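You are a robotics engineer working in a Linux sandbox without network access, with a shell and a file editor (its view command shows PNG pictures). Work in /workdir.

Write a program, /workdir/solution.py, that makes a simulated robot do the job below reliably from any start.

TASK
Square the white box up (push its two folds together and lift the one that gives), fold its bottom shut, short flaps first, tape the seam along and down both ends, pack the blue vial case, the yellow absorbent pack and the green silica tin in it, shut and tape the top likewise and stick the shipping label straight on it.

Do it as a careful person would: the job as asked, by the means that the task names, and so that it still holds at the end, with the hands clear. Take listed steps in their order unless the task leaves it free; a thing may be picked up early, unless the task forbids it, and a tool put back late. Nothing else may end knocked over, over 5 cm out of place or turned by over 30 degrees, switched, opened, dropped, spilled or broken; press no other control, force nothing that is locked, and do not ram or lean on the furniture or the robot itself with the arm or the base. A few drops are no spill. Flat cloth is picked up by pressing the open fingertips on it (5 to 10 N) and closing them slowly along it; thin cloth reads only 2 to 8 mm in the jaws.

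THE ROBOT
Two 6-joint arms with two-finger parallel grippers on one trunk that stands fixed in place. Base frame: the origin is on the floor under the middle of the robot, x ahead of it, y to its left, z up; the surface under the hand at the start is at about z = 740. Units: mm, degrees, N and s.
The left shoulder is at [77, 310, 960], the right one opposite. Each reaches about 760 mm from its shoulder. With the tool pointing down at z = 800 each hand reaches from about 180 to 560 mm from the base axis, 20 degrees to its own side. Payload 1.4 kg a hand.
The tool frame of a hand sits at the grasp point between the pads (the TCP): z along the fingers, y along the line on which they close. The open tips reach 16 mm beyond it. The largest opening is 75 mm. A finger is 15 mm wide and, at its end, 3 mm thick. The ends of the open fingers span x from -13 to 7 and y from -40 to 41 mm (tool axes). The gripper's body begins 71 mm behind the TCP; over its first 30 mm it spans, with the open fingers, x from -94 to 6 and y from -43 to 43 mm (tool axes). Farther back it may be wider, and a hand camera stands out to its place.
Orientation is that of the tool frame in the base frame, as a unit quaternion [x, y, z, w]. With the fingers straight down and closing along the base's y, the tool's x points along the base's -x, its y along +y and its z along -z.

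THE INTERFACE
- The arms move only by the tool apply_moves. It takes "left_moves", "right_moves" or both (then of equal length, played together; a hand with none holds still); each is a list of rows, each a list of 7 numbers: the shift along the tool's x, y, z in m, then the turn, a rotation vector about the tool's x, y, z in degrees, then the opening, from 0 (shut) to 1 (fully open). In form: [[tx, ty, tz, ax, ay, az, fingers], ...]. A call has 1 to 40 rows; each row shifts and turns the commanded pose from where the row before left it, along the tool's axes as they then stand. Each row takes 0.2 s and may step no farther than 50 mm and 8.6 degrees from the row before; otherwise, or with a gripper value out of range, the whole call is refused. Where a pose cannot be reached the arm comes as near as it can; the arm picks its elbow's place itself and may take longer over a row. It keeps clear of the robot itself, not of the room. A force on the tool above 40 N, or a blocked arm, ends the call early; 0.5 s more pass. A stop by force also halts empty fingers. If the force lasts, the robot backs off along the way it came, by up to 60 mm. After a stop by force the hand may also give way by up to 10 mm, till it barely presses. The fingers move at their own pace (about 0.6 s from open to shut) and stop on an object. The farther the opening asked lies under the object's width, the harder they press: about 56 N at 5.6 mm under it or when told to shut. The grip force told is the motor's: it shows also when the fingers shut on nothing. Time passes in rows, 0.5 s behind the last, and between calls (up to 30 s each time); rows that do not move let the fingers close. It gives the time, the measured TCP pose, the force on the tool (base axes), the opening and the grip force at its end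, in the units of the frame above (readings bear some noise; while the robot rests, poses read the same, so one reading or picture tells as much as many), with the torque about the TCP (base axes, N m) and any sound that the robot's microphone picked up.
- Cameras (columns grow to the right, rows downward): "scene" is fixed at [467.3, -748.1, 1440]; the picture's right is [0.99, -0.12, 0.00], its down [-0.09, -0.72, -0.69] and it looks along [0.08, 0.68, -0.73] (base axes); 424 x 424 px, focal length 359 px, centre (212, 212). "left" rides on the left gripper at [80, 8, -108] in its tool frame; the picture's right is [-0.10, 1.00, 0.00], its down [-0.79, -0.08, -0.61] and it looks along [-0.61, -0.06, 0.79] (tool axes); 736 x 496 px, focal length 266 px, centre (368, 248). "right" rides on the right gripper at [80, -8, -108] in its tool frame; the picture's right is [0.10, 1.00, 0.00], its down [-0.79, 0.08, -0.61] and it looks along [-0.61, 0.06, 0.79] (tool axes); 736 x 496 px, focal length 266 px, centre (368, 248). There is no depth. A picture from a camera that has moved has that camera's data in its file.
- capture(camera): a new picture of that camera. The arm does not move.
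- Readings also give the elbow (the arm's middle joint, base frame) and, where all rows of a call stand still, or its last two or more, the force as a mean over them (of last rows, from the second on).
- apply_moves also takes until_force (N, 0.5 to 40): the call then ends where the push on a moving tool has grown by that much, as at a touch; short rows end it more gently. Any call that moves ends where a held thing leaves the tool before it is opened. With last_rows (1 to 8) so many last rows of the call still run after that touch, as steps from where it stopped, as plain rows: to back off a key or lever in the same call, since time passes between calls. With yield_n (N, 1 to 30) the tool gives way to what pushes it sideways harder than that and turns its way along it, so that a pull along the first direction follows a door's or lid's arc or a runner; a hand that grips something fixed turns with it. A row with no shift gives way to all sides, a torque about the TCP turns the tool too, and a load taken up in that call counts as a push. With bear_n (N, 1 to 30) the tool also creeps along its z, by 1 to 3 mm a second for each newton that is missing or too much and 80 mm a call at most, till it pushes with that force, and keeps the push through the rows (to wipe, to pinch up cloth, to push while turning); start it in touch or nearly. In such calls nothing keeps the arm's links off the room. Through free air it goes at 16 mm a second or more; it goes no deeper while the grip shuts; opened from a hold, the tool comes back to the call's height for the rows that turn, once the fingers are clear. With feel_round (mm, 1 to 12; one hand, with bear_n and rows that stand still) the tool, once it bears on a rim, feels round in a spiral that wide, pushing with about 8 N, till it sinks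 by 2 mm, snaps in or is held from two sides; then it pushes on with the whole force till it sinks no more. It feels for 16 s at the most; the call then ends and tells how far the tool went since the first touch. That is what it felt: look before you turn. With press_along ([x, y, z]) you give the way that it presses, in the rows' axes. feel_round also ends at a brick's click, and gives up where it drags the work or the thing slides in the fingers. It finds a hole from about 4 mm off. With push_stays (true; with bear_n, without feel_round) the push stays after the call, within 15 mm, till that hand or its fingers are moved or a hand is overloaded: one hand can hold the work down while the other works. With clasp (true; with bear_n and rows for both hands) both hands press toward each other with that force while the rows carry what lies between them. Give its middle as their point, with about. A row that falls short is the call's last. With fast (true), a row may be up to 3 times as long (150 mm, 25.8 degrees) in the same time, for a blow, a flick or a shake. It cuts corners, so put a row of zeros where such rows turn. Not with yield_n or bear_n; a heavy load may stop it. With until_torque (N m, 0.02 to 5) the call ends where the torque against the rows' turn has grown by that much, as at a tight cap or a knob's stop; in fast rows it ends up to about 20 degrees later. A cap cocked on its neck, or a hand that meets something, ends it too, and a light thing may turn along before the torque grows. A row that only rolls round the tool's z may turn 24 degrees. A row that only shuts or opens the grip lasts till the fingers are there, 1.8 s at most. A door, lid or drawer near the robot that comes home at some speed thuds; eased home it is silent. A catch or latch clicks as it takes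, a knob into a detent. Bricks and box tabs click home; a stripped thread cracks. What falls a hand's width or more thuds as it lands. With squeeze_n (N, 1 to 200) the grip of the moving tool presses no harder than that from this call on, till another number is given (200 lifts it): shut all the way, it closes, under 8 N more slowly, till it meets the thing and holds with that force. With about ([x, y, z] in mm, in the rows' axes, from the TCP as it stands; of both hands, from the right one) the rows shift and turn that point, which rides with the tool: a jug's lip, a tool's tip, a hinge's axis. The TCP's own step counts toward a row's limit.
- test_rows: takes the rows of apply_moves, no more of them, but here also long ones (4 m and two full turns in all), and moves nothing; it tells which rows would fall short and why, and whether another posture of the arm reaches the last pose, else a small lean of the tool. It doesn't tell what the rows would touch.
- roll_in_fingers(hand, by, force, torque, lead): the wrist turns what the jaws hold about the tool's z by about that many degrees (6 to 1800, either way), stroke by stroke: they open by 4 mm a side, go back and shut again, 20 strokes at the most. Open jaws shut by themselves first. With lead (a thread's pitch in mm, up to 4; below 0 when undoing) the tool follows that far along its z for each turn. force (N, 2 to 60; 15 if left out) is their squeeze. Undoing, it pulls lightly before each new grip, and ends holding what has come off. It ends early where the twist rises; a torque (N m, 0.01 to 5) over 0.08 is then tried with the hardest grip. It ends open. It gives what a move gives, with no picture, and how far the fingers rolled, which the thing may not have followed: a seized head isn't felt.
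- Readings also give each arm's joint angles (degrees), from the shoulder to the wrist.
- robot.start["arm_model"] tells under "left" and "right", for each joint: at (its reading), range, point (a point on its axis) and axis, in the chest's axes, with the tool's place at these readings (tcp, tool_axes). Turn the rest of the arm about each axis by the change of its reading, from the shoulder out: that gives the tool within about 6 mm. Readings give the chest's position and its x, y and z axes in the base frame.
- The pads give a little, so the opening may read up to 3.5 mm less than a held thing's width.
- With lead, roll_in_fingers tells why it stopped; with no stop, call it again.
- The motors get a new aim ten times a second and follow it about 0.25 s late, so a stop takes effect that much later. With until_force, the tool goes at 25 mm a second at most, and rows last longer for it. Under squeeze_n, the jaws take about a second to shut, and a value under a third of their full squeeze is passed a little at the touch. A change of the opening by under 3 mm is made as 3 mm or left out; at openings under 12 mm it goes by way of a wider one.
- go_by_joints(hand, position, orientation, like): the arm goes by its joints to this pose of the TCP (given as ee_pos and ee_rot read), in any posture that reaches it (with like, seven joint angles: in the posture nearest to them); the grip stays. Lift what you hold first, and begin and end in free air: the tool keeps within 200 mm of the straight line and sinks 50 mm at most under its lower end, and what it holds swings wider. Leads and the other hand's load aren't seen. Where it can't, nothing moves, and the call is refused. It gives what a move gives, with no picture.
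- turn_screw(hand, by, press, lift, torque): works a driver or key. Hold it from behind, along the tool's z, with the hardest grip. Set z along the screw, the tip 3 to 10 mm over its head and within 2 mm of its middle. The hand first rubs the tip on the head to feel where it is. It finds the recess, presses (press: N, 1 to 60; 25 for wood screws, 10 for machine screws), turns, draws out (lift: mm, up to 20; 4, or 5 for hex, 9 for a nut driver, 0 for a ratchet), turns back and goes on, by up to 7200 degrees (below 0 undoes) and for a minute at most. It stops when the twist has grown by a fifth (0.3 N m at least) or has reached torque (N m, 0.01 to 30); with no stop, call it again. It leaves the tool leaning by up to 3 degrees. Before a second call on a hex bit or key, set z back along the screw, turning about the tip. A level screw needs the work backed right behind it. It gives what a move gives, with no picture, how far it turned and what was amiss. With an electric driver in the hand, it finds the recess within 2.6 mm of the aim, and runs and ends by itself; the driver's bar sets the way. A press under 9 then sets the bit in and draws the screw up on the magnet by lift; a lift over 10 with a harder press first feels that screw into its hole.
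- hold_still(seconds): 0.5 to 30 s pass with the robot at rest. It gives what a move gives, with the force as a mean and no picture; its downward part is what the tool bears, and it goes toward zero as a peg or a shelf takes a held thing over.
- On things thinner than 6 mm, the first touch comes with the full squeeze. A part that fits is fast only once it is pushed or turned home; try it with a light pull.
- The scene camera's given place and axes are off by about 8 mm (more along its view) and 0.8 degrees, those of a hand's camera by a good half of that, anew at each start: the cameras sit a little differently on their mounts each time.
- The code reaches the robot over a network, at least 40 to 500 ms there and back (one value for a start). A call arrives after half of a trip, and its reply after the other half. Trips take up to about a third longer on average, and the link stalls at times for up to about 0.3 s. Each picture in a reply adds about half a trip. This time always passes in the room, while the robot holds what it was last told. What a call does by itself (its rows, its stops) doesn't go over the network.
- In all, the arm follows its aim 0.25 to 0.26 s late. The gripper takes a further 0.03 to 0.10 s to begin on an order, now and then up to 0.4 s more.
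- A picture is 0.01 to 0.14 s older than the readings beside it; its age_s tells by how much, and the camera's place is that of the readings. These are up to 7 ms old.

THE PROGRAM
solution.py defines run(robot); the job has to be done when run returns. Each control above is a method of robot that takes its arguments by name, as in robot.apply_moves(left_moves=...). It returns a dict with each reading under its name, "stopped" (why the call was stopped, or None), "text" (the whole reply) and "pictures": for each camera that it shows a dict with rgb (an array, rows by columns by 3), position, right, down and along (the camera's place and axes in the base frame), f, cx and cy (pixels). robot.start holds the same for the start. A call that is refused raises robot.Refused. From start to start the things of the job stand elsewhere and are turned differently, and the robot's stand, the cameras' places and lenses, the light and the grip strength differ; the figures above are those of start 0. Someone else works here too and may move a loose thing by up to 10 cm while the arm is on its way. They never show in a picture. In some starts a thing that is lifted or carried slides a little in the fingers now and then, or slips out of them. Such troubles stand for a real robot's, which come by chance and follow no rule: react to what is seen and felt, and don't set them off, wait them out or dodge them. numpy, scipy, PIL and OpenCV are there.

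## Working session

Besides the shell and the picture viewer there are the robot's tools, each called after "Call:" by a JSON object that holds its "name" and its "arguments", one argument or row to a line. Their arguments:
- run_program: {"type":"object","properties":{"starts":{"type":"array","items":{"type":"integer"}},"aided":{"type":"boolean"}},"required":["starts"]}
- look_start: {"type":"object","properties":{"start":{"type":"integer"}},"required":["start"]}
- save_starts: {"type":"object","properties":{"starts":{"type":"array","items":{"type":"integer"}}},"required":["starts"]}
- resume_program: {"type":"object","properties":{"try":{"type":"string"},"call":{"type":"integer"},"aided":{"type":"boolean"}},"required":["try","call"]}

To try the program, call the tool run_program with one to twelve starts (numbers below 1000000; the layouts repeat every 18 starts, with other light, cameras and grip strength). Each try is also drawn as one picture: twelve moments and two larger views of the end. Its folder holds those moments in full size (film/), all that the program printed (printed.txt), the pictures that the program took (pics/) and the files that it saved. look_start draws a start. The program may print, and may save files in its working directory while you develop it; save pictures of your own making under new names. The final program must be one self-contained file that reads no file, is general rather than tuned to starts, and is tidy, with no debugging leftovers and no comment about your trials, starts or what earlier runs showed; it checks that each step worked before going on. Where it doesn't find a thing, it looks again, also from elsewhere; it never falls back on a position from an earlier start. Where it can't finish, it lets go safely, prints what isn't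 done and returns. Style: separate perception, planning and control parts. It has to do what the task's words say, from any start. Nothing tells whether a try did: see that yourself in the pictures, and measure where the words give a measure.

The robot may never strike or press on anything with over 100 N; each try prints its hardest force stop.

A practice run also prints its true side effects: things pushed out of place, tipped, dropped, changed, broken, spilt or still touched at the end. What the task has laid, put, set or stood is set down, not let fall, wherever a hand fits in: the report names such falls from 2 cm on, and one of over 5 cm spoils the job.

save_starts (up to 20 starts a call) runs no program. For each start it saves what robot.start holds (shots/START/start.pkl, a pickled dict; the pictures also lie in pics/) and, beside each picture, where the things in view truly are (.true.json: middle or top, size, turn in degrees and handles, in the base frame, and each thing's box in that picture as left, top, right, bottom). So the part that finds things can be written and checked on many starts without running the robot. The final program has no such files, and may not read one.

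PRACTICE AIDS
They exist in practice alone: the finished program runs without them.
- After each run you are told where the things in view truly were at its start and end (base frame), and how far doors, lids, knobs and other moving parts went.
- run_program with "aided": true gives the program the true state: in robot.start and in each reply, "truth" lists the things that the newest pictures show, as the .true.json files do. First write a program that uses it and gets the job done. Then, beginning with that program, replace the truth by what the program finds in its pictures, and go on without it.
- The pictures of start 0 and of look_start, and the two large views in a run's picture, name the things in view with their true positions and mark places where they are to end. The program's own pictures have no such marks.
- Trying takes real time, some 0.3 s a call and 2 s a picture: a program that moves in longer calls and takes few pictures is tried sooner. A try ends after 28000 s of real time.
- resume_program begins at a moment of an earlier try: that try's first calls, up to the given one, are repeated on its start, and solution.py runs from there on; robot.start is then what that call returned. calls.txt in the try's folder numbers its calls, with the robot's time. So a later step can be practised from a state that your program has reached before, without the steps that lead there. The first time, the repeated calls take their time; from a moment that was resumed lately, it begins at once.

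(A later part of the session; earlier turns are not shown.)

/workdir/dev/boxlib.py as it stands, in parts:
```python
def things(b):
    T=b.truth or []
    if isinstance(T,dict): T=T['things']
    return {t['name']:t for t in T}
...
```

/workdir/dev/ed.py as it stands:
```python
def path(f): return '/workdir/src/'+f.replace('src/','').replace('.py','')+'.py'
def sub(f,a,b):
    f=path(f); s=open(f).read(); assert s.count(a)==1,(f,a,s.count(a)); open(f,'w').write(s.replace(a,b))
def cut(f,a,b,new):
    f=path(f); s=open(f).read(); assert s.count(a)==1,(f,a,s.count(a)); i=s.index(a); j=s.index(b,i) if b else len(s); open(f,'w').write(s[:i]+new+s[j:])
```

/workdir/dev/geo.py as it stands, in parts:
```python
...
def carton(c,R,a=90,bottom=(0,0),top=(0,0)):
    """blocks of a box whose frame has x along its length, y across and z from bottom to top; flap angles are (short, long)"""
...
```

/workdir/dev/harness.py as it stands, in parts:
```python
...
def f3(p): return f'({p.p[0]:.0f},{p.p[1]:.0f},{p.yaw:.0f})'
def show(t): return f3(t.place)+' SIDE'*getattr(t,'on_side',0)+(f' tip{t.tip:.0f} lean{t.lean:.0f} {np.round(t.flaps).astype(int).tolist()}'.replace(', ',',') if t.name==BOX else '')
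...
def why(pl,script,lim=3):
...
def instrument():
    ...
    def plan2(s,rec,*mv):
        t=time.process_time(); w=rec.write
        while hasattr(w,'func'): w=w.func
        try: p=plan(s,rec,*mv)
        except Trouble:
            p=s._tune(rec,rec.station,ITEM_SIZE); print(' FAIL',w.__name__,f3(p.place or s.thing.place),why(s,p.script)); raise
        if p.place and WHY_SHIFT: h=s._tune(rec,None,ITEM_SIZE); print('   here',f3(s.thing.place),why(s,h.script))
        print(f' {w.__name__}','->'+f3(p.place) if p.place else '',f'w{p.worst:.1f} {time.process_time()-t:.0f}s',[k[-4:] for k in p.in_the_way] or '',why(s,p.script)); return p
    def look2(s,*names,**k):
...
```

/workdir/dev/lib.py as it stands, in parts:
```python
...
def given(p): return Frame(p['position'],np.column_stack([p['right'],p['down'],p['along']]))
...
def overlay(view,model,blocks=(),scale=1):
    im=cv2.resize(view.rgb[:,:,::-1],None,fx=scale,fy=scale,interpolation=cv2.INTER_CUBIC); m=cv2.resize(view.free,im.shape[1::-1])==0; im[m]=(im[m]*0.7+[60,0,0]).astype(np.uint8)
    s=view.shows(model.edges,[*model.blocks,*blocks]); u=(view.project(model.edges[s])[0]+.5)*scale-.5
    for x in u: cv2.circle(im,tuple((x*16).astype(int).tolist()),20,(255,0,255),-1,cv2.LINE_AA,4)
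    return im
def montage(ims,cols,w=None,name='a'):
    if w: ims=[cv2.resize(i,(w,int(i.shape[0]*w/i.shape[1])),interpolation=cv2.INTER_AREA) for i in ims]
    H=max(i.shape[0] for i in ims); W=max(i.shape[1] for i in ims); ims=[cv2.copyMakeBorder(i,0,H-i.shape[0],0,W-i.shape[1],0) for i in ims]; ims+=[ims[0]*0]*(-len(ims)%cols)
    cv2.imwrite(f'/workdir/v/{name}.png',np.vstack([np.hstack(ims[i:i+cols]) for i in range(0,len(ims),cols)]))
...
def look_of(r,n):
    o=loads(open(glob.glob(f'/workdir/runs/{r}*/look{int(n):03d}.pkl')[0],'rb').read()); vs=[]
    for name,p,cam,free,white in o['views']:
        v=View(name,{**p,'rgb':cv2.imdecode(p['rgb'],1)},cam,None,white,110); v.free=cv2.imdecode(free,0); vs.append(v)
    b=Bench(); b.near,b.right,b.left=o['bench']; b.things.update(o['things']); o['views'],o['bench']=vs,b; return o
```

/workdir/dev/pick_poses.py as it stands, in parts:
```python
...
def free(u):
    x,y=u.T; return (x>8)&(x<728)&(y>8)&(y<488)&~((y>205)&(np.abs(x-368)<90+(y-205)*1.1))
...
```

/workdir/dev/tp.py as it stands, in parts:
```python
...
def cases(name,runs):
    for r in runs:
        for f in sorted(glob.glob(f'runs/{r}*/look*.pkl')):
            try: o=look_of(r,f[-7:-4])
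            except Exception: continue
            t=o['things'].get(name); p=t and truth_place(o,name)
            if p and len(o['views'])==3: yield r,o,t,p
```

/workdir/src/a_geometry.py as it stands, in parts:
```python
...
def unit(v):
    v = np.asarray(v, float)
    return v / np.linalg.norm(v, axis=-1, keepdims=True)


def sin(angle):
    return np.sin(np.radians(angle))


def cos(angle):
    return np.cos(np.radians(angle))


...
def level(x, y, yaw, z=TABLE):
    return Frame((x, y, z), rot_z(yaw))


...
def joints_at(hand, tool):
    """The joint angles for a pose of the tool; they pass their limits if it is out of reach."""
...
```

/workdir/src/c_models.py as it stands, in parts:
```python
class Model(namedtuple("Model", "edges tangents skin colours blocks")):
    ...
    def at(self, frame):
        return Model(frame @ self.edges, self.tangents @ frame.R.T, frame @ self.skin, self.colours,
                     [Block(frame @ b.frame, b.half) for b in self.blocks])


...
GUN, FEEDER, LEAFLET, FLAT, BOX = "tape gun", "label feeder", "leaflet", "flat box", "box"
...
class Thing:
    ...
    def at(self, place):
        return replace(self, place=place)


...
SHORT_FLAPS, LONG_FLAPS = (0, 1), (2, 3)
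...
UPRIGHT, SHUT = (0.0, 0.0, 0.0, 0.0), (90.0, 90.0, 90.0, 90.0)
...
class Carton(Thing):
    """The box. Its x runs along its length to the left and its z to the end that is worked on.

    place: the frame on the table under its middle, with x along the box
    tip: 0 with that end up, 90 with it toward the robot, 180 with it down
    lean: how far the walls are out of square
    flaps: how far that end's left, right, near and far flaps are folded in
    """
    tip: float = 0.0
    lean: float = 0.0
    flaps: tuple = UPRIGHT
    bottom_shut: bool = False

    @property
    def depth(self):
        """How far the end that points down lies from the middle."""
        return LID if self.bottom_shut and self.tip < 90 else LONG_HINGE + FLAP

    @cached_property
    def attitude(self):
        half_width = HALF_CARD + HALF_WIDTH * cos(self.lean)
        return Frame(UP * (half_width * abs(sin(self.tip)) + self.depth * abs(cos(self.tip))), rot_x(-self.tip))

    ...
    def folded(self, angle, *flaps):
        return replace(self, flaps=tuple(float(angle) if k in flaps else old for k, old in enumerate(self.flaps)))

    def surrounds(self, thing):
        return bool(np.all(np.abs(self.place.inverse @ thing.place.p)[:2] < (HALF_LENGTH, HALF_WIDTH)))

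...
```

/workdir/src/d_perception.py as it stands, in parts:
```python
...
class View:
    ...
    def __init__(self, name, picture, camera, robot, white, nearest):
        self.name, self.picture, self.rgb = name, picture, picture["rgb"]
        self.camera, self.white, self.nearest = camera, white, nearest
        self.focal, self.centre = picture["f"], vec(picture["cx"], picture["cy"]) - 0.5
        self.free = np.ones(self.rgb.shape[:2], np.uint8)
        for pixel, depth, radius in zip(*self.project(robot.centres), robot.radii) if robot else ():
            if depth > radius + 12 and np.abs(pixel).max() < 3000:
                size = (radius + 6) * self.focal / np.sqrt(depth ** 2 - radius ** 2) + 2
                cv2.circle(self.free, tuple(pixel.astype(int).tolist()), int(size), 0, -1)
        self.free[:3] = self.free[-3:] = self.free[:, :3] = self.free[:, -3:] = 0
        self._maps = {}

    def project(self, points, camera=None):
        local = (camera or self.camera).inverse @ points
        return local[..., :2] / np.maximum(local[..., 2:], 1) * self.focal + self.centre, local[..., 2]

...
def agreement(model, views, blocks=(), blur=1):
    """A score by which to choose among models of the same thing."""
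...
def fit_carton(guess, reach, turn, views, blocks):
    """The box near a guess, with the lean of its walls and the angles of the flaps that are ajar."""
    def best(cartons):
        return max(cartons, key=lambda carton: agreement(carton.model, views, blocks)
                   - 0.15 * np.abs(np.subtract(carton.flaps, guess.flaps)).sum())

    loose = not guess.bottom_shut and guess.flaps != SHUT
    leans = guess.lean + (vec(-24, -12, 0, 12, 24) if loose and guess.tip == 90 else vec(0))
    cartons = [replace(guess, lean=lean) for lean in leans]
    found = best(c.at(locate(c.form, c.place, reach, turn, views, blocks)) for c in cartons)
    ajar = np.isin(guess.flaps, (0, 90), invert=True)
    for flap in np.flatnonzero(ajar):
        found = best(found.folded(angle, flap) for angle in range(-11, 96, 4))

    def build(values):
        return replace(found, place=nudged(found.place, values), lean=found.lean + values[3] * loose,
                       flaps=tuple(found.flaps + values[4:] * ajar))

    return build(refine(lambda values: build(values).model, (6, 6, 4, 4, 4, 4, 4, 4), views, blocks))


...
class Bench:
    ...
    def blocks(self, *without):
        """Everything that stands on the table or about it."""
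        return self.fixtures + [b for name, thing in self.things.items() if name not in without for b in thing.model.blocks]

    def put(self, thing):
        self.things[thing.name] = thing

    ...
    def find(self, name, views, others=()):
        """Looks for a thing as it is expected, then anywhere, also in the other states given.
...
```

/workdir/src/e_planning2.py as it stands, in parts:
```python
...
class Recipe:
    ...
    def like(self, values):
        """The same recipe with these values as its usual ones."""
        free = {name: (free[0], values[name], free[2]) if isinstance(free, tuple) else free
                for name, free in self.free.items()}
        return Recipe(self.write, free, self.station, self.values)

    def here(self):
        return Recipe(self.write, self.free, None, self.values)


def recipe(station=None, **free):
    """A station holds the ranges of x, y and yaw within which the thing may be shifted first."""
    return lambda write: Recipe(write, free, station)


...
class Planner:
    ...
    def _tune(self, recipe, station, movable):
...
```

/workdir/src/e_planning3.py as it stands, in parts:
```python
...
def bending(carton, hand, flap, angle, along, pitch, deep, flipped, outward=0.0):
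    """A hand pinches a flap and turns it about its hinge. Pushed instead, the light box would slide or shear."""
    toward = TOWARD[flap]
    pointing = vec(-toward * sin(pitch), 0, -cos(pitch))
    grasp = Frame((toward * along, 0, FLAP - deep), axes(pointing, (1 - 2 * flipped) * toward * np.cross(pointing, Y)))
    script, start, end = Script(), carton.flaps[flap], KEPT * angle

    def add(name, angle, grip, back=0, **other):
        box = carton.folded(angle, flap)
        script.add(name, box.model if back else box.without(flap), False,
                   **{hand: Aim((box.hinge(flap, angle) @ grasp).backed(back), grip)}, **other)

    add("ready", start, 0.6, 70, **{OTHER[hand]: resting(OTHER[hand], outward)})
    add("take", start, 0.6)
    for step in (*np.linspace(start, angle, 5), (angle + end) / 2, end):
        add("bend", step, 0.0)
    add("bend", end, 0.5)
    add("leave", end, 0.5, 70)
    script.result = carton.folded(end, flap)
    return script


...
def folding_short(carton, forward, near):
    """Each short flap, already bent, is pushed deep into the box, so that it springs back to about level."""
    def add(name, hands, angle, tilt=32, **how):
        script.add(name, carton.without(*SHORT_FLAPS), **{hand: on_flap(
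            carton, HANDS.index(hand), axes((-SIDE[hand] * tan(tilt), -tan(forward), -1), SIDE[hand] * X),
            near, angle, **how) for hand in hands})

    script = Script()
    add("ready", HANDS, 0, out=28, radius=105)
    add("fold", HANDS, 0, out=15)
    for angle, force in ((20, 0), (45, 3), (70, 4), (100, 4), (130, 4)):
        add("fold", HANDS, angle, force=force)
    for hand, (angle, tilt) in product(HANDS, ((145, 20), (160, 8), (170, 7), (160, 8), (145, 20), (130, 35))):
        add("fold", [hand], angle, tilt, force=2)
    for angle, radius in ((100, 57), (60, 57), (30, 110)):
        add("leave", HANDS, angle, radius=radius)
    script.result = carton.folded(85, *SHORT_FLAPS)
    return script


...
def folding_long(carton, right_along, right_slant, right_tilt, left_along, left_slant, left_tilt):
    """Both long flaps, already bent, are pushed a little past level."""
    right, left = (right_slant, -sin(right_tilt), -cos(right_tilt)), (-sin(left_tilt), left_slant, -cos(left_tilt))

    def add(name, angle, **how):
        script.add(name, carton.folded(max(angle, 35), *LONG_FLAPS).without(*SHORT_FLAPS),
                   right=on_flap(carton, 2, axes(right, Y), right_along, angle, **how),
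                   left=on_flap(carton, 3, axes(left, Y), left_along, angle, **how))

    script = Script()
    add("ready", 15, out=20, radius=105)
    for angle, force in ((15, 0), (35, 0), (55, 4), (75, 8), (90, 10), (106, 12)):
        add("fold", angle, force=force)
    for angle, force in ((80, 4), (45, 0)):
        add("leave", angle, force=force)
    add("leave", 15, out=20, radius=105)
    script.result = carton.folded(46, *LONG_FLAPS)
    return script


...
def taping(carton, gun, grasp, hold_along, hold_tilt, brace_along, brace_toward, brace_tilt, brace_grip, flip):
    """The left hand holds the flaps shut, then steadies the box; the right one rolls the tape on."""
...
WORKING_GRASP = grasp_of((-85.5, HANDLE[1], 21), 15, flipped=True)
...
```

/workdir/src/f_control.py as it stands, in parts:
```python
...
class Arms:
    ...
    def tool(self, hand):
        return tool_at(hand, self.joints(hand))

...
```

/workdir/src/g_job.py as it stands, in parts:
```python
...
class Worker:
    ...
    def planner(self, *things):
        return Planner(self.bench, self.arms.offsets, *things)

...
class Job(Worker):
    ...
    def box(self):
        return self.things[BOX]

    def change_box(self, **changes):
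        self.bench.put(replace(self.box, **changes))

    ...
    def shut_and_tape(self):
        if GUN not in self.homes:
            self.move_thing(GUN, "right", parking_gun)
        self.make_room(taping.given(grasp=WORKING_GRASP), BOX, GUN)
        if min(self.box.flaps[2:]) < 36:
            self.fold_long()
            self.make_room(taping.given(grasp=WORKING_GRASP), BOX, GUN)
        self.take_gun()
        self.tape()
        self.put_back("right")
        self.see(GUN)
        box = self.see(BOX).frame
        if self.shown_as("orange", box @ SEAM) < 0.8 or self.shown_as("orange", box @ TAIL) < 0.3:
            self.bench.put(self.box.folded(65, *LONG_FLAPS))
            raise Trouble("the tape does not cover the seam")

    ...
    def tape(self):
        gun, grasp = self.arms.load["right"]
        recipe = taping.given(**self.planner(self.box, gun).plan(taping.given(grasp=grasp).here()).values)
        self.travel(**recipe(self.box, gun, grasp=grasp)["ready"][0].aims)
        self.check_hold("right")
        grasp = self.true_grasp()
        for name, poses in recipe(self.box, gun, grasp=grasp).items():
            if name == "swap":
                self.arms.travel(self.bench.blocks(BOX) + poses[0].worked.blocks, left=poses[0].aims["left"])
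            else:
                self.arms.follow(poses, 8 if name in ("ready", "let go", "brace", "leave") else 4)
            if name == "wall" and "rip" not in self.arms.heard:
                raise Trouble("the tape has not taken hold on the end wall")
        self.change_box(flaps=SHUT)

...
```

```bash
cd /workdir && export OMP_NUM_THREADS=1; cat > dev/t.py <<'E'
import sys; sys.path.insert(0,'dev')
from lib import *
ims=[]
for n in (281,292,358):
    o=look_of('096_start16',n); b=o['bench']; vs=o['views']; print(show(b.things[BOX])); b.find(BOX,vs); c=b.things[BOX]; print(show(c))
    bl=b.blocks(BOX); good=c.folded(47,2,3)
    for f in (2,3):
        for v in vs:
            print(f,v.name,[int(agreement(good.folded(a,f).model,[v],bl)) for a in range(-11,96,4)])
    ims+=[overlay(v,good.model) for v in vs]
montage(ims,3,640)
E
python dev/t.py
```

```text
(451,-220,128) tip0 lean2 [90,90,69,40]
(442,-199,127) tip0 lean2 [90,90,43,0]
2 left [-8, -9, -6, -7, -9, -8, -8, -9, -7, -7, -6, -4, -4, -3, -13, -4, -19, -20, -16, -14, -8, -5, -4, -1, 0, 2, 5]
2 right [55, 59, 56, 57, 57, 58, 59, 61, 61, 59, 59, 59, 63, 66, 59, 58, 59, 60, 60, 54, 54, 53, 53, 53, 52, 54, 54]
2 scene [30, 30, 29, 29, 29, 28, 28, 28, 28, 29, 31, 33, 34, 35, 35, 34, 33, 31, 29, 28, 27, 28, 28, 28, 29, 32, 31]
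3 left [-27, -23, -7, -2, -12, -29, -27, -24, -26, -26, -24, -21, -20, -17, -15, -14, -16, -19, -19, -23, -23, -23, -24, -22, -20, -21, -16]
3 right [52, 51, 51, 52, 52, 52, 52, 52, 53, 53, 55, 56, 56, 56, 60, 55, 62, 56, 57, 57, 57, 57, 57, 57, 57, 57, 57]
3 scene [50, 50, 51, 50, 50, 50, 50, 50, 50, 49, 49, 44, 45, 44, 38, 31, 32, 34, 40, 43, 50, 47, 49, 48, 48, 51, 50]
(458,-220,130) tip0 lean2 [90,90,41,2]
(446,-223,128) tip0 lean3 [90,90,90,1]
2 left [11, 11, 11, 11, 11, 11, 11, 11, 11, 11, 11, 11, 11, 11, 11, 11, 11, 11, 11, 11, 11, 11, 11, 11, 11, 11, 11]
2 right [9, 9, 9, 8, 7, 6, 6, 6, 6, 6, 6, 6, 6, 6, 6, 6, 5, 5, 7, 4, 5, 5, 8, 5, 9, 9, 19]
2 scene [3, 3, 3, 3, 3, 6, 6, 6, 6, 7, 7, 7, 7, 7, 7, 8, 7, 8, 7, 7, 7, 7, 7, 8, 8, 10, 6]
3 left [11, 11, 11, 11, 11, 11, 11, 11, 11, 11, 11, 11, 11, 11, 11, 11, 11, 11, 11, 11, 11, 11, 11, 11, 11, 11, 11]
3 right [6, 6, 6, 6, 6, 6, 6, 5, 5, 5, 5, 6, 8, 8, 8, 5, 5, 4, 4, 4, 5, 5, 6, 8, 11, 2, -13]
3 scene [5, 6, 6, 6, 6, 5, 5, 5, 5, 6, 6, 7, 7, 7, 7, 7, 7, 7, 7, 7, 7, 7, 8, 8, 8, 8, 8]
(459,-220,129) tip0 lean4 [90,90,91,87]
(450,-219,132) tip0 lean4 [90,90,90,90]
2 left [8, 8, 8, 8, 7, 7, 7, 7, 7, 7, 7, 7, 7, 7, 7, 7, 7, 7, 7, 7, 7, 7, 7, 7, 7, 7, 7]
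2 right [55, 55, 54, 53, 53, 54, 53, 53, 52, 52, 52, 52, 53, 53, 55, 54, 55, 54, 54, 54, 53, 54, 54, 55, 53, 50, 55]
2 scene [37, 37, 36, 36, 37, 37, 37, 38, 39, 39, 40, 40, 41, 40, 39, 39, 38, 37, 37, 37, 36, 36, 36, 36, 37, 39, 39]
3 left [7, 7, 7, 7, 7, 7, 7, 7, 7, 7, 7, 7, 7, 7, 7, 7, 7, 7, 7, 7, 7, 7, 7, 7, 7, 7, 7]
3 right [52, 52, 52, 52, 52, 53, 53, 54, 53, 54, 54, 54, 55, 56, 55, 54, 53, 53, 54, 53, 54, 54, 56, 57, 56, 64, 58]
3 scene [38, 38, 37, 37, 37, 37, 37, 37, 38, 38, 38, 39, 39, 39, 39, 39, 39, 39, 39, 38, 40, 38, 39, 38, 38, 40, 40]
```

View /workdir/v/a.png

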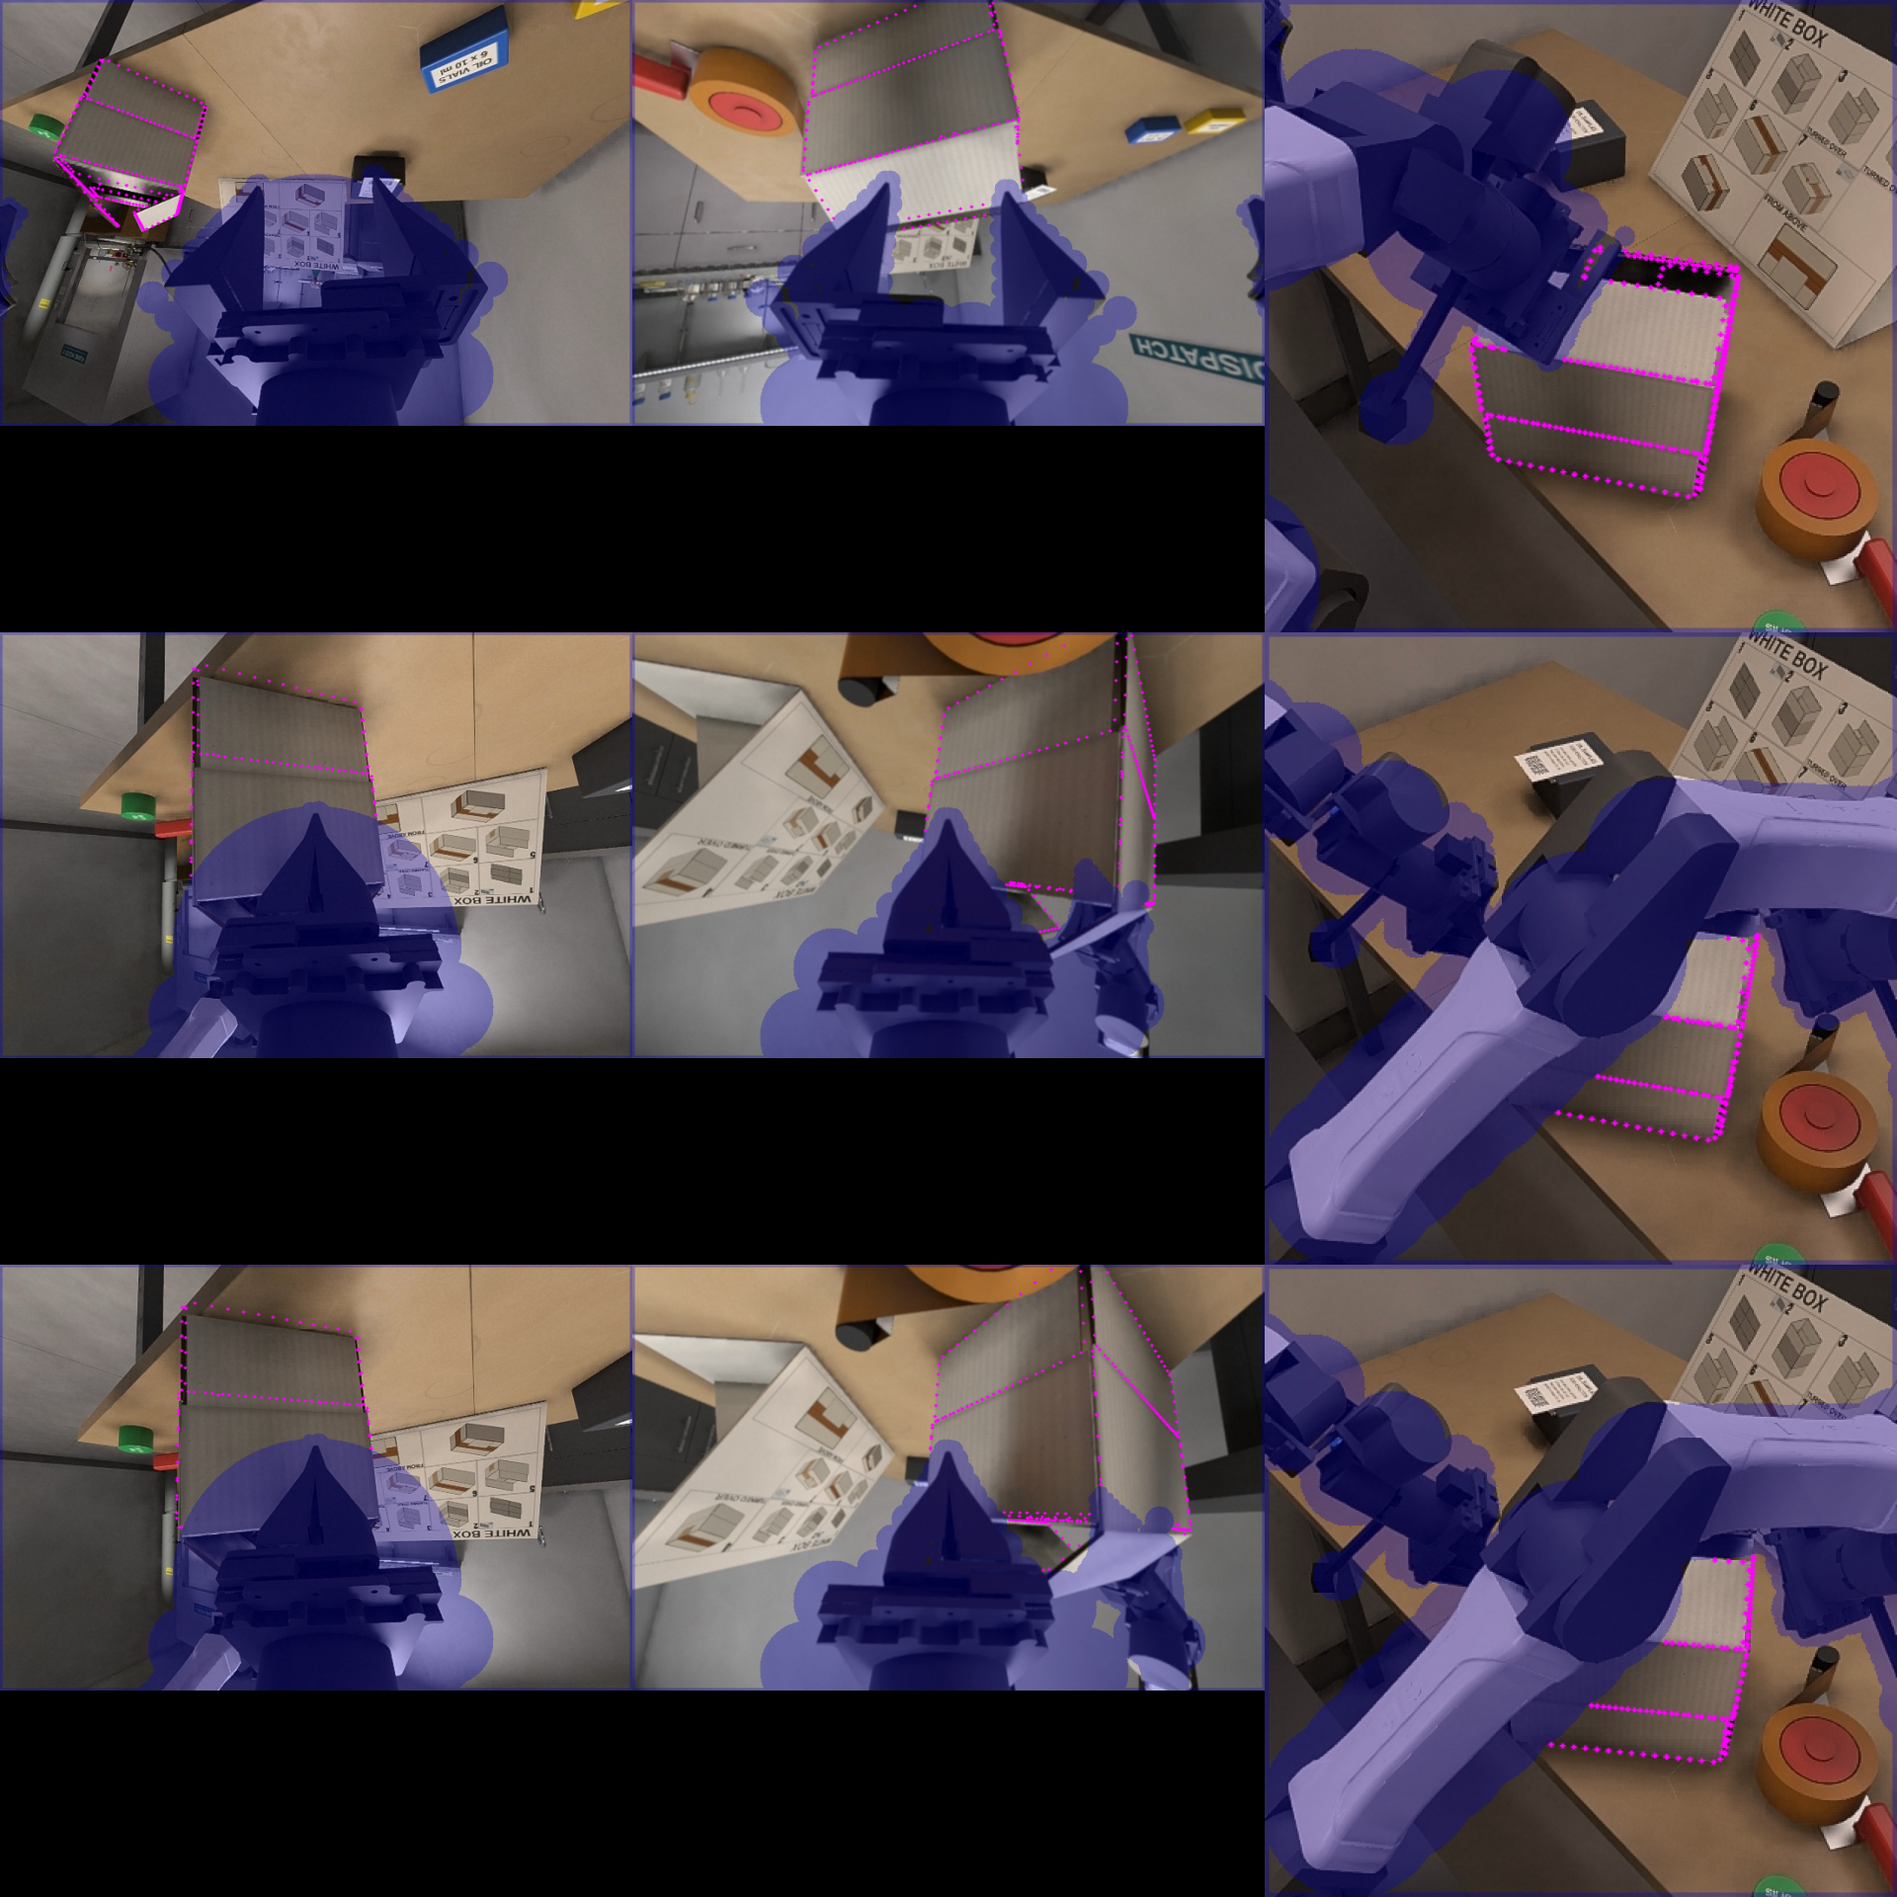

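```bash
cd /workdir && export OMP_NUM_THREADS=1; cat > dev/t.py <<'E'
from ed import *
sub('src/d_perception.py','''        for pixel, depth, radius in zip(*self.project(robot.centres), robot.radii) if robot else ():
            if depth > radius + 12 and np.abs(pixel).max() < 3000:
                size = (radius + 6) * self.focal / np.sqrt(depth ** 2 - radius ** 2) + 2
                cv2.circle(self.free, tuple(pixel.astype(int).tolist()), int(size), 0, -1)
        self.free[:3] = self.free[-3:] = self.free[:, :3] = self.free[:, -3:] = 0
        self._maps = {}
''','''        for contour in self._contours(robot.centres, robot.radii + 6) if robot else ():
            cv2.fillConvexPoly(self.free, contour.astype(np.int32), 0)
        self.free = cv2.erode(self.free, np.ones((5, 5), np.uint8), borderValue=0)
        self._maps = {}

    def _contours(self, centres, radii):
        """The outlines in the picture of those balls that lie wholly before the camera."""
        ahead = self.project(centres)[1] > radii + 6
        sight, radii = centres[ahead] - self.camera.p, radii[ahead, None]
        across = unit(np.cross(sight, self.camera.R[:, 0]))
        spread = radii / np.sqrt(1 - (radii / np.linalg.norm(sight, axis=1, keepdims=True)) ** 2)
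        rims = [centres[ahead] + spread * (across * cos(angle) + np.cross(unit(sight), across) * sin(angle))
                for angle in range(0, 360, 15)]
        return self.project(np.stack(rims, axis=1))[0]
''')
sub('src/d_perception.py','''    """The box near a guess, with the lean of its walls and the angles of the flaps that are ajar."""''','''    """The box near a guess, with the lean of its walls and the angles of the flaps that are in doubt."""''')
sub('src/d_perception.py','''    ajar = np.isin(guess.flaps, (0, 90), invert=True)
    for flap in np.flatnonzero(ajar):
''','''    for flap in guess.in_doubt:
''')
sub('src/d_perception.py','''                       flaps=tuple(found.flaps + values[4:] * ajar))''','''                       flaps=tuple(found.flaps + values[4:] * np.isin(range(4), guess.in_doubt)), in_doubt=())''')
sub('src/c_models.py','''    flaps: how far that end's left, right, near and far flaps are folded in
''','''    flaps: how far that end's left, right, near and far flaps are folded in
    in_doubt: the flaps that have been worked on since they were last seen
''')
sub('src/c_models.py','''    bottom_shut: bool = False

''','''    bottom_shut: bool = False
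    in_doubt: tuple = ()

''')
sub('src/c_models.py','''    def surrounds(self, thing):''','''    def expected(self, angle, *flaps):
        return replace(self.folded(angle, *flaps), in_doubt=flaps)

    def surrounds(self, thing):''')
sub('src/e_planning3.py','script.result = carton.folded(end, flap)','script.result = carton.expected(end, flap)')
sub('src/e_planning3.py','script.result = carton.folded(85, *SHORT_FLAPS)','script.result = carton.expected(85, *SHORT_FLAPS)')
sub('src/e_planning3.py','script.result = carton.folded(46, *LONG_FLAPS)','script.result = carton.expected(46, *LONG_FLAPS)')
sub('src/g_job.py','self.bench.put(self.box.folded(65, *LONG_FLAPS))','self.bench.put(self.box.expected(65, *LONG_FLAPS))')
sub('src/g_job.py','''        for name, poses in recipe(self.box, gun, grasp=grasp).items():
''','''        self.change_box(in_doubt=LONG_FLAPS)
        for name, poses in recipe(self.box, gun, grasp=grasp).items():
''')
sub('src/g_job.py','self.change_box(flaps=SHUT)','self.change_box(flaps=SHUT, in_doubt=())')
E
PYTHONPATH=dev python dev/t.py; cat > dev/t.py <<'E'
import sys; sys.path.insert(0,'dev')
from lib import *
for r,n in (('096_start16',358),('096_start8',500),('096_start12',700)):
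    n=min(int(f[-7:-4]) for f in glob.glob(f'runs/{r}*/look*') if int(f[-7:-4])>=n)
    o=look_of(r,n); J=o['job']; J.bench.find(BOX,o['views']); b=J.box; print(r,n,show(b),b.bottom_shut,'near',J.bench.near,J.bench.right, show(J.things[GUN]),J.arms.offsets)
    pl=J.planner(b,J.things[GUN]); rec=taping.given(grasp=WORKING_GRASP)
    for nm,rc,st in (('here1',rec,None),('here+',rec.here(),None),('station',rec,rec.station)):
        t=time.time(); p=pl._tune(rc,st,J.movable); print(nm,f'w{p.worst:.1f}',p.place and f3(p.place),why(pl,p.script),{k:round(v,1) for k,v in p.values.items()},f'{time.time()-t:.0f}s')
    v=p.values
    p=pl._tune(rec.like(v),None,J.movable); print('like',f'w{p.worst:.1f}',why(pl,p.script),{k:round(v,1) for k,v in p.values.items()})
E
python dev/t.py
```

```text
096_start16 358 (449,-219,133) tip0 lean4 [90,90,91,87] False near 320 -620 (516,-420,63) {'left': array([ 0.3,  0.3, -1.4,  1.1, -1.6,  0.3]), 'right': array([ 0.9, -0.2, -0.6, -1.3,  1.1,  0.3])}
here1 w8.0 None marg1@ready0=7 marg2@hold1=7 held@finish18=3 xtures/0@finish22=8 {'hold_along': np.float64(78.3), 'hold_tilt': np.float64(38.0), 'brace_along': np.float64(46.0), 'brace_toward': np.float64(127.8), 'brace_tilt': np.float64(59.2), 'brace_grip': np.float64(0.6), 'flip': 0} 2s
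here+ w8.0 None marg1@ready0=7 marg2@hold1=7 held@finish18=3 xtures/0@finish22=8 {'hold_along': np.float64(78.3), 'hold_tilt': np.float64(38.0), 'brace_along': np.float64(46.0), 'brace_toward': np.float64(127.8), 'brace_tilt': np.float64(59.2), 'brace_grip': np.float64(0.6), 'flip': 0} 16s
station w2.9 (458,-220,130)  {'hold_along': np.float64(84.5), 'hold_tilt': np.float64(37.8), 'brace_along': np.float64(43.6), 'brace_toward': np.float64(127.8), 'brace_tilt': np.float64(76.0), 'brace_grip': np.float64(0.6), 'flip': 0} 4s
like w8.0 marg1@ready0=7 marg2@hold1=7 xtures/0@finish22=8 {'hold_along': np.float64(84.5), 'hold_tilt': np.float64(37.8), 'brace_along': np.float64(41.2), 'brace_toward': np.float64(125.5), 'brace_tilt': np.float64(76.0), 'brace_grip': np.float64(0.6), 'flip': 0}
096_start8 502 (495,-186,135) tip0 lean0 [90,90,0,0] True near 260 -560 (519,-422,62) {'left': array([ 0.8,  0.2, -0.8,  2.5, -1.8,  3.4]), 'right': array([ 0.9, -0.2, -0.1, -1. , -0.8,  0. ])}
here1 w8.7 None marg1@ready0=9 marg2@hold1=9 xtures/0@finish24=4 {'hold_along': np.float64(68.2), 'hold_tilt': np.float64(32.1), 'brace_along': np.float64(41.4), 'brace_toward': np.float64(122.7), 'brace_tilt': np.float64(69.3), 'brace_grip': np.float64(0.6), 'flip': 0} 2s
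here+ w8.7 None marg1@ready0=9 marg2@hold1=9 xtures/0@finish24=4 {'hold_along': np.float64(68.2), 'hold_tilt': np.float64(32.1), 'brace_along': np.float64(41.4), 'brace_toward': np.float64(122.7), 'brace_tilt': np.float64(69.3), 'brace_grip': np.float64(0.6), 'flip': 0} 16s
station w3.6 (495,-186,133) xtures/0@finish24=4 {'hold_along': np.float64(67.9), 'hold_tilt': np.float64(32.0), 'brace_along': np.float64(43.5), 'brace_toward': np.float64(125.8), 'brace_tilt': np.float64(76.0), 'brace_grip': np.float64(0.6), 'flip': 0} 4s
like w8.7 marg1@ready0=9 marg2@hold1=9 xtures/0@finish24=4 {'hold_along': np.float64(68.1), 'hold_tilt': np.float64(32.1), 'brace_along': np.float64(41.4), 'brace_toward': np.float64(125.4), 'brace_tilt': np.float64(76.0), 'brace_grip': np.float64(0.6), 'flip': 0}
096_start12 701 (498,-181,127) tip0 lean0 [90,90,93,87] True near 255 -670 (519,-421,64) {'left': array([ 1.5,  0.1, -0.1,  4. ,  2.4, -2. ]), 'right': array([0.6, 0. , 0.1, 2.1, 0.9, 1.7])}
here1 w11.0 None arms@finish21=11 held@finish18=7 xtures/0@finish24=4 {'hold_along': np.float64(68.0), 'hold_tilt': np.float64(32.0), 'brace_along': np.float64(62.0), 'brace_toward': np.float64(137.2), 'brace_tilt': np.float64(74.4), 'brace_grip': np.float64(0.6), 'flip': 0} 2s
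here+ w10.8 None arms@finish21=11 held@finish18=8 xtures/0@finish24=4 {'hold_along': np.float64(67.7), 'hold_tilt': np.float64(32.1), 'brace_along': np.float64(62.0), 'brace_toward': np.float64(139.5), 'brace_tilt': np.float64(74.1), 'brace_grip': np.float64(0.6), 'flip': 0} 14s
station w4.3 (507,-131,135) arms@finish21=4 xtures/0@finish24=4 {'hold_along': np.float64(68.0), 'hold_tilt': np.float64(32.0), 'brace_along': np.float64(62.0), 'brace_toward': np.float64(122.4), 'brace_tilt': np.float64(66.1), 'brace_grip': np.float64(0.6), 'flip': 180} 5s
like w14.3 arms@finish21=14 held@finish18=4 xtures/0@finish24=4 {'hold_along': np.float64(68.0), 'hold_tilt': np.float64(32.0), 'brace_along': np.float64(62.0), 'brace_toward': np.float64(125.3), 'brace_tilt': np.float64(66.2), 'brace_grip': np.float64(0.6), 'flip': 180}
```

```bash
cd /workdir && export OMP_NUM_THREADS=1; sed -n 95,209p src/a_geometry.py; sed -n 1,50p src/e_planning.py; cat > dev/t.py <<'E'
import sys; sys.path.insert(0,'dev')
from lib import *
o=look_of('096_start8',502); J=o['job']; b=J.box; g=J.things[GUN]
for yaw in (120,125,130,133,135,140,145):
    s=taping(b.at(level(495,-186,yaw)),g,grasp=WORKING_GRASP)
    print(yaw,joints_at('left',s['ready'][0].aims['left'].tool),joints_at('left',s['hold'][-1].aims['left'].tool),joints_at('left',s['brace'][-1].aims['left'].tool))
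s=taping(b.at(level(495,-186,133)),g,grasp=WORKING_GRASP)
for n,r in s.items():
    for p in r:
        if 'right' in p.aims: print(n,p.aims['right'].tool.p,joints_at('right',p.aims['right'].tool))
E
python dev/t.py
```

```text
def line(a, b, spacing):
    a, b = np.asarray(a, float), np.asarray(b, float)
    return np.linspace(a, b, int(np.linalg.norm(b - a) / spacing) + 2)


class Frame:
    """A place and an orientation. With @ it carries another frame, or points."""

    def __init__(self, p=ZERO, R=EYE):
        self.p, self.R = np.asarray(p, float), R

    def __matmul__(self, other):
        if isinstance(other, Frame):
            return Frame(self.p + self.R @ other.p, self.R @ other.R)
        return self.p + np.asarray(other, float) @ self.R.T

    @property
    def inverse(self):
        return Frame(-self.p @ self.R, self.R.T)

    @property
    def yaw(self):
        return bearing(self.R[1, 0], self.R[0, 0])

    def shifted(self, shift):
        return Frame(self.p + shift, self.R)

    def raised(self, height):
        return self.shifted(UP * height)

    def backed(self, distance):
        return self.shifted(-distance * self.R[:, 2])

    def apart(self, other):
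        """The distance and the angle to another frame."""
        return np.linalg.norm(other.p - self.p), np.linalg.norm(turn_of(self.R.T @ other.R))

    def toward(self, other, share):
        return Frame(self.p + (other.p - self.p) * share,
                     self.R @ rot(turn_of(self.R.T @ other.R) * share))


def level(x, y, yaw, z=TABLE):
    return Frame((x, y, z), rot_z(yaw))


def placing(point, at, R):
    """The frame with orientation R that has its own point at the given place."""
    return Frame(at - R @ np.asarray(point, float), R)


# --- the arms -------------------------------------------------------------------------

HANDS = ("left", "right")
SIDE = {"left": 1.0, "right": -1.0}
OTHER = {"left": "right", "right": "left"}
JOINT_LOW, JOINT_HIGH = vec(-148, -88, 2, -88, -88, -118), vec(148, 118, 175, 88, 88, 118)
JOINT_AXES = (2, 1, 1, 1, 0, 2)
JOINT_STIFFNESS = vec(320, 320, 320, 15, 14.5, 11)          # N m per radian
LINKS = vec((20, 0, 0), (0, 0, 264), (-60, 0, 245), (0, 0, 74), (0, 0, 0), (44, 0, 166.3))
FULL_OPENING = 75.0
DOWN = axes((0, 0, -1), (-1, 0, 0))


def arm_base(hand):
    return vec(60, 300 * SIDE[hand], 960)


def chain(hand, q):
    """The frames of the six joints and of the tool."""
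    frames = [Frame(arm_base(hand), rot_z(q[0]))]
    turns = rot_y(q[1]), rot_y(q[2]), rot_y(q[3]), rot_x(q[4]), rot_z(q[5]), EYE
    for link, turn in zip(LINKS, turns):
        frames.append(frames[-1] @ Frame(link, turn))
    return frames


def tool_at(hand, q):
    return chain(hand, q)[-1]


def joints_at(hand, tool):
    """The joint angles for a pose of the tool; they pass their limits if it is out of reach."""
    wrist = tool @ -LINKS[5] - arm_base(hand)
    swing = bearing(wrist[1], wrist[0])
    R = rot_z(-swing) @ tool.R
    sideways = -np.degrees(np.arcsin(np.clip(R[1, 2], -1, 1)))
    pitch = (bearing(R[0, 2], R[2, 2]) + 60) % 360 - 60
    out = np.hypot(wrist[0], wrist[1]) - LINKS[0, 0] - LINKS[3, 2] * sin(pitch)
    height = wrist[2] - LINKS[3, 2] * cos(pitch)
    upper, fore = LINKS[1, 2], np.linalg.norm(LINKS[2])
    bend_cos = (out ** 2 + height ** 2 - upper ** 2 - fore ** 2) / (2 * upper * fore)
    bend = np.degrees(np.arccos(np.clip(bend_cos, -1, 1)) - 2 * max(bend_cos - 1, 0))
    shoulder = bearing(out, height) - bearing(fore * sin(bend), upper + fore * bend_cos)
    elbow = bend + bearing(-LINKS[2, 0], LINKS[2, 2])
    roll = Frame(ZERO, (rot_y(pitch) @ rot_x(sideways)).T @ R).yaw
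    return vec(swing, shoulder, elbow, pitch - shoulder - elbow, sideways, roll)


def joint_margin(q):
    """How far the joints are from their limits, and the arm, in mm, from its full stretch."""
    bend = q[2] - bearing(-LINKS[2, 0], LINKS[2, 2])
    return min((q - JOINT_LOW).min(), (JOINT_HIGH - q).min(), (bend ** 2 / 51 if bend > 0 else bend) - 1)


def jacobian(hand, q, point):
    """How far a point that rides with the tool moves (m) for a radian of each joint."""
    frames = chain(hand, q)[:6]
    directions = np.array([f.R[:, k] for f, k in zip(frames, JOINT_AXES)])
    return np.cross(directions, (point - np.array([f.p for f in frames])) / 1000).T


def camera_mount(hand):
    side = SIDE[hand]
    return Frame((80, 8 * side, -108), axes((-0.61, -0.06 * side, 0.79), (-0.10 * side, 1, 0)))


# ======================================================================================
# Planning
# ======================================================================================

FINGERTIP = vec(0, 0, 15)

# Where a tool is to be, how far its fingers are open (None: as they are), and the force with
# which it is to push at a point of its own.
Aim = namedtuple("Aim", "tool grip push at", defaults=(None, ZERO, FINGERTIP))


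def told_joints(hand, aim, offsets, burden=0.0):
    """The joint angles to command so that the tool is at its aim and pushes as it should."""
    q = joints_at(hand, aim.tool)
    torque = burden + (jacobian(hand, q, aim.tool @ aim.at).T @ aim.push if aim.push.any() else 0)
    return q - offsets + np.degrees(torque / JOINT_STIFFNESS)


TRAVEL_GAP = 22.0
JOINT_STEP = 4.0


class Route:
    """Finds a way in joint space for one arm, round blocks and the other arm."""

    def __init__(self, hand, offsets, shape_at, blocks, other_arm, start, goal):
        self.hand, self.offsets, self.shape_at = hand, offsets, shape_at
        self.blocks, self.other_arm = blocks, other_arm
        self.start, self.goal, self.gap = start, goal, TRAVEL_GAP
        self.ends = [(q, self.clearance(q)) for q in (start, goal)]
        self.margin = min(5.0, joint_margin(start - offsets), joint_margin(goal - offsets)) - 0.1

    def clearance(self, q):
        shape = self.shape_at(q)
        return min(gaps(shape, self.blocks).min(), gap_between(guarded(self.hand, q, shape), self.other_arm))

    def is_free(self, q):
        """Near its two ends the way may lie as close to things as the ends themselves do."""
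        needed = min(self.gap, *(gap - 2 + self.gap / 60 * np.abs(q - end).max() for end, gap in self.ends))
        return joint_margin(q - self.offsets) >= self.margin and joint_margin(q) > 0 and self.clearance(q) >= needed

    def is_open(self, a, b):
        return all(self.is_free(q) for q in joint_line(a, b, JOINT_STEP / 2)[::-1])

    def find(self):
        for self.gap, tries in ((TRAVEL_GAP, 300), (TRAVEL_GAP / 2, 1200)):
            way = [self.start, self.goal] if self.is_open(self.start, self.goal) else self._search(tries)
            if way:
120 [-44.9  53.7  34.1  61.1   7.9  12.9] [-45.5  57.5  48.8  42.5   7.6  12.4] [-30.5  91.3 -10.7  80.5  60.2  68.5]
125 [-46.3  51.9  37.6  58.8   4.6   7.4] [-46.6  56.5  50.8  41.    4.4   7.1] [-30.9  78.3  19.1  55.3  58.1  58.7]
130 [-47.7  51.1  39.1  57.8   1.2   2. ] [-47.7  56.1  51.7  40.3   1.2   1.9] [-31.6  63.3  50.1  32.   55.2  49.9]
133 [-48.5  51.1  39.2  57.7  -0.8  -1.3] [-48.4  56.1  51.7  40.2  -0.8  -1.2] [-32.   59.1  59.   23.5  53.1  45.2]
135 [-49.1  51.2  38.9  57.9  -2.1  -3.4] [-48.9  56.2  51.5  40.4  -2.1  -3.3] [-32.4  56.8  63.8  18.6  51.6  42.2]
140 [-50.4  52.3  36.9  59.2  -5.5  -8.9] [-50.   56.7  50.4  41.3  -5.3  -8.5] [-33.4  52.2  73.6   8.2  47.5  35.5]
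145 [-51.8  54.5  32.7  62.   -8.8 -14.3] [-51.2  57.9  48.1  43.   -8.5 -13.8] [-34.6  48.7  81.2  -0.   42.9  29.6]
ready [ 678.9 -371.5  988.6] [-20.2  61.6  36.5  26.2 -64.4 -10.9]
wall [ 661.8 -353.2  959.6] [-19.   53.   59.6  10.3 -63.4  -9.4]
wall [ 651.6 -342.2  959.6] [-18.2  49.2  66.8   6.2 -62.8  -8.5]
wall [ 651.6 -342.2  959.6] [-18.2  49.2  66.8   6.2 -62.8  -8.5]
wall [ 651.6 -342.2  999.6] [-18.2  47.5  60.5  14.1 -62.8  -8.5]
start [ 651.6 -342.2 1035.6] [-18.2  47.5  52.4  22.2 -62.8  -8.5]
start [ 627.8 -316.6 1043.2] [-15.9  36.2  70.   13.3 -59.5 -10.5]
start [ 627.8 -316.6 1033.2] [-15.9  36.4  72.   11.1 -59.5 -10.5]
start [ 539.7 -222.2 1048. ] [ -3.7   8.2 109.5  -6.4 -44.7 -15.4]
let go [ 539.7 -222.2 1048. ] [ -3.7   8.2 109.5  -6.4 -44.7 -15.4]
let go [ 539.7 -222.2 1048. ] [ -3.7   8.2 109.5  -6.4 -44.7 -15.4]
swap [ 539.7 -222.2 1048. ] [ -3.7   8.2 109.5  -6.4 -44.7 -15.4]
brace [ 539.7 -222.2 1048. ] [ -3.7   8.2 109.5  -6.4 -44.7 -15.4]
brace [ 539.7 -222.2 1048. ] [ -3.7   8.2 109.5  -6.4 -44.7 -15.4]
finish [ 449.8 -125.8 1047.5] [ 19.8 -12.4 132.5 -15.4 -17.4 -25.2]
finish [ 389.8  -61.5 1032. ] [ 42.7 -15.5 141.8 -23.9   8.2 -34.1]
finish [ 342.   -10.2 1004.6] [ 61.5  -6.1 145.9 -38.9  29.6 -45.5]
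finish [325.4   7.6 993.2] [ 67.1  -0.4 145.9 -45.   36.  -49.7]
finish [308.2  26.1 980.7] [ 72.4   6.3 145.  -51.3  42.  -54.1]
finish [308.2  26.1 960.7] [ 72.4  10.8 146.5 -57.3  42.  -54.1]
finish [313.6  20.2 960.7] [ 71.   10.2 147.4 -57.8  40.6 -54.4]
finish [313.6  20.2 920.7] [ 71.   20.8 149.2 -70.1  40.6 -54.4]
cut [369.  -39.2 972.5] [ 48.1  -7.1 149.8 -39.4  12.4 -28. ]
leave [355.4 -24.6 972.5] [ 52.5  -6.5 149.2 -39.1  16.7 -26.9]
leave [ 355.4  -24.6 1071.5] [ 52.5 -17.9 132.7 -11.2  16.7 -26.9]
```

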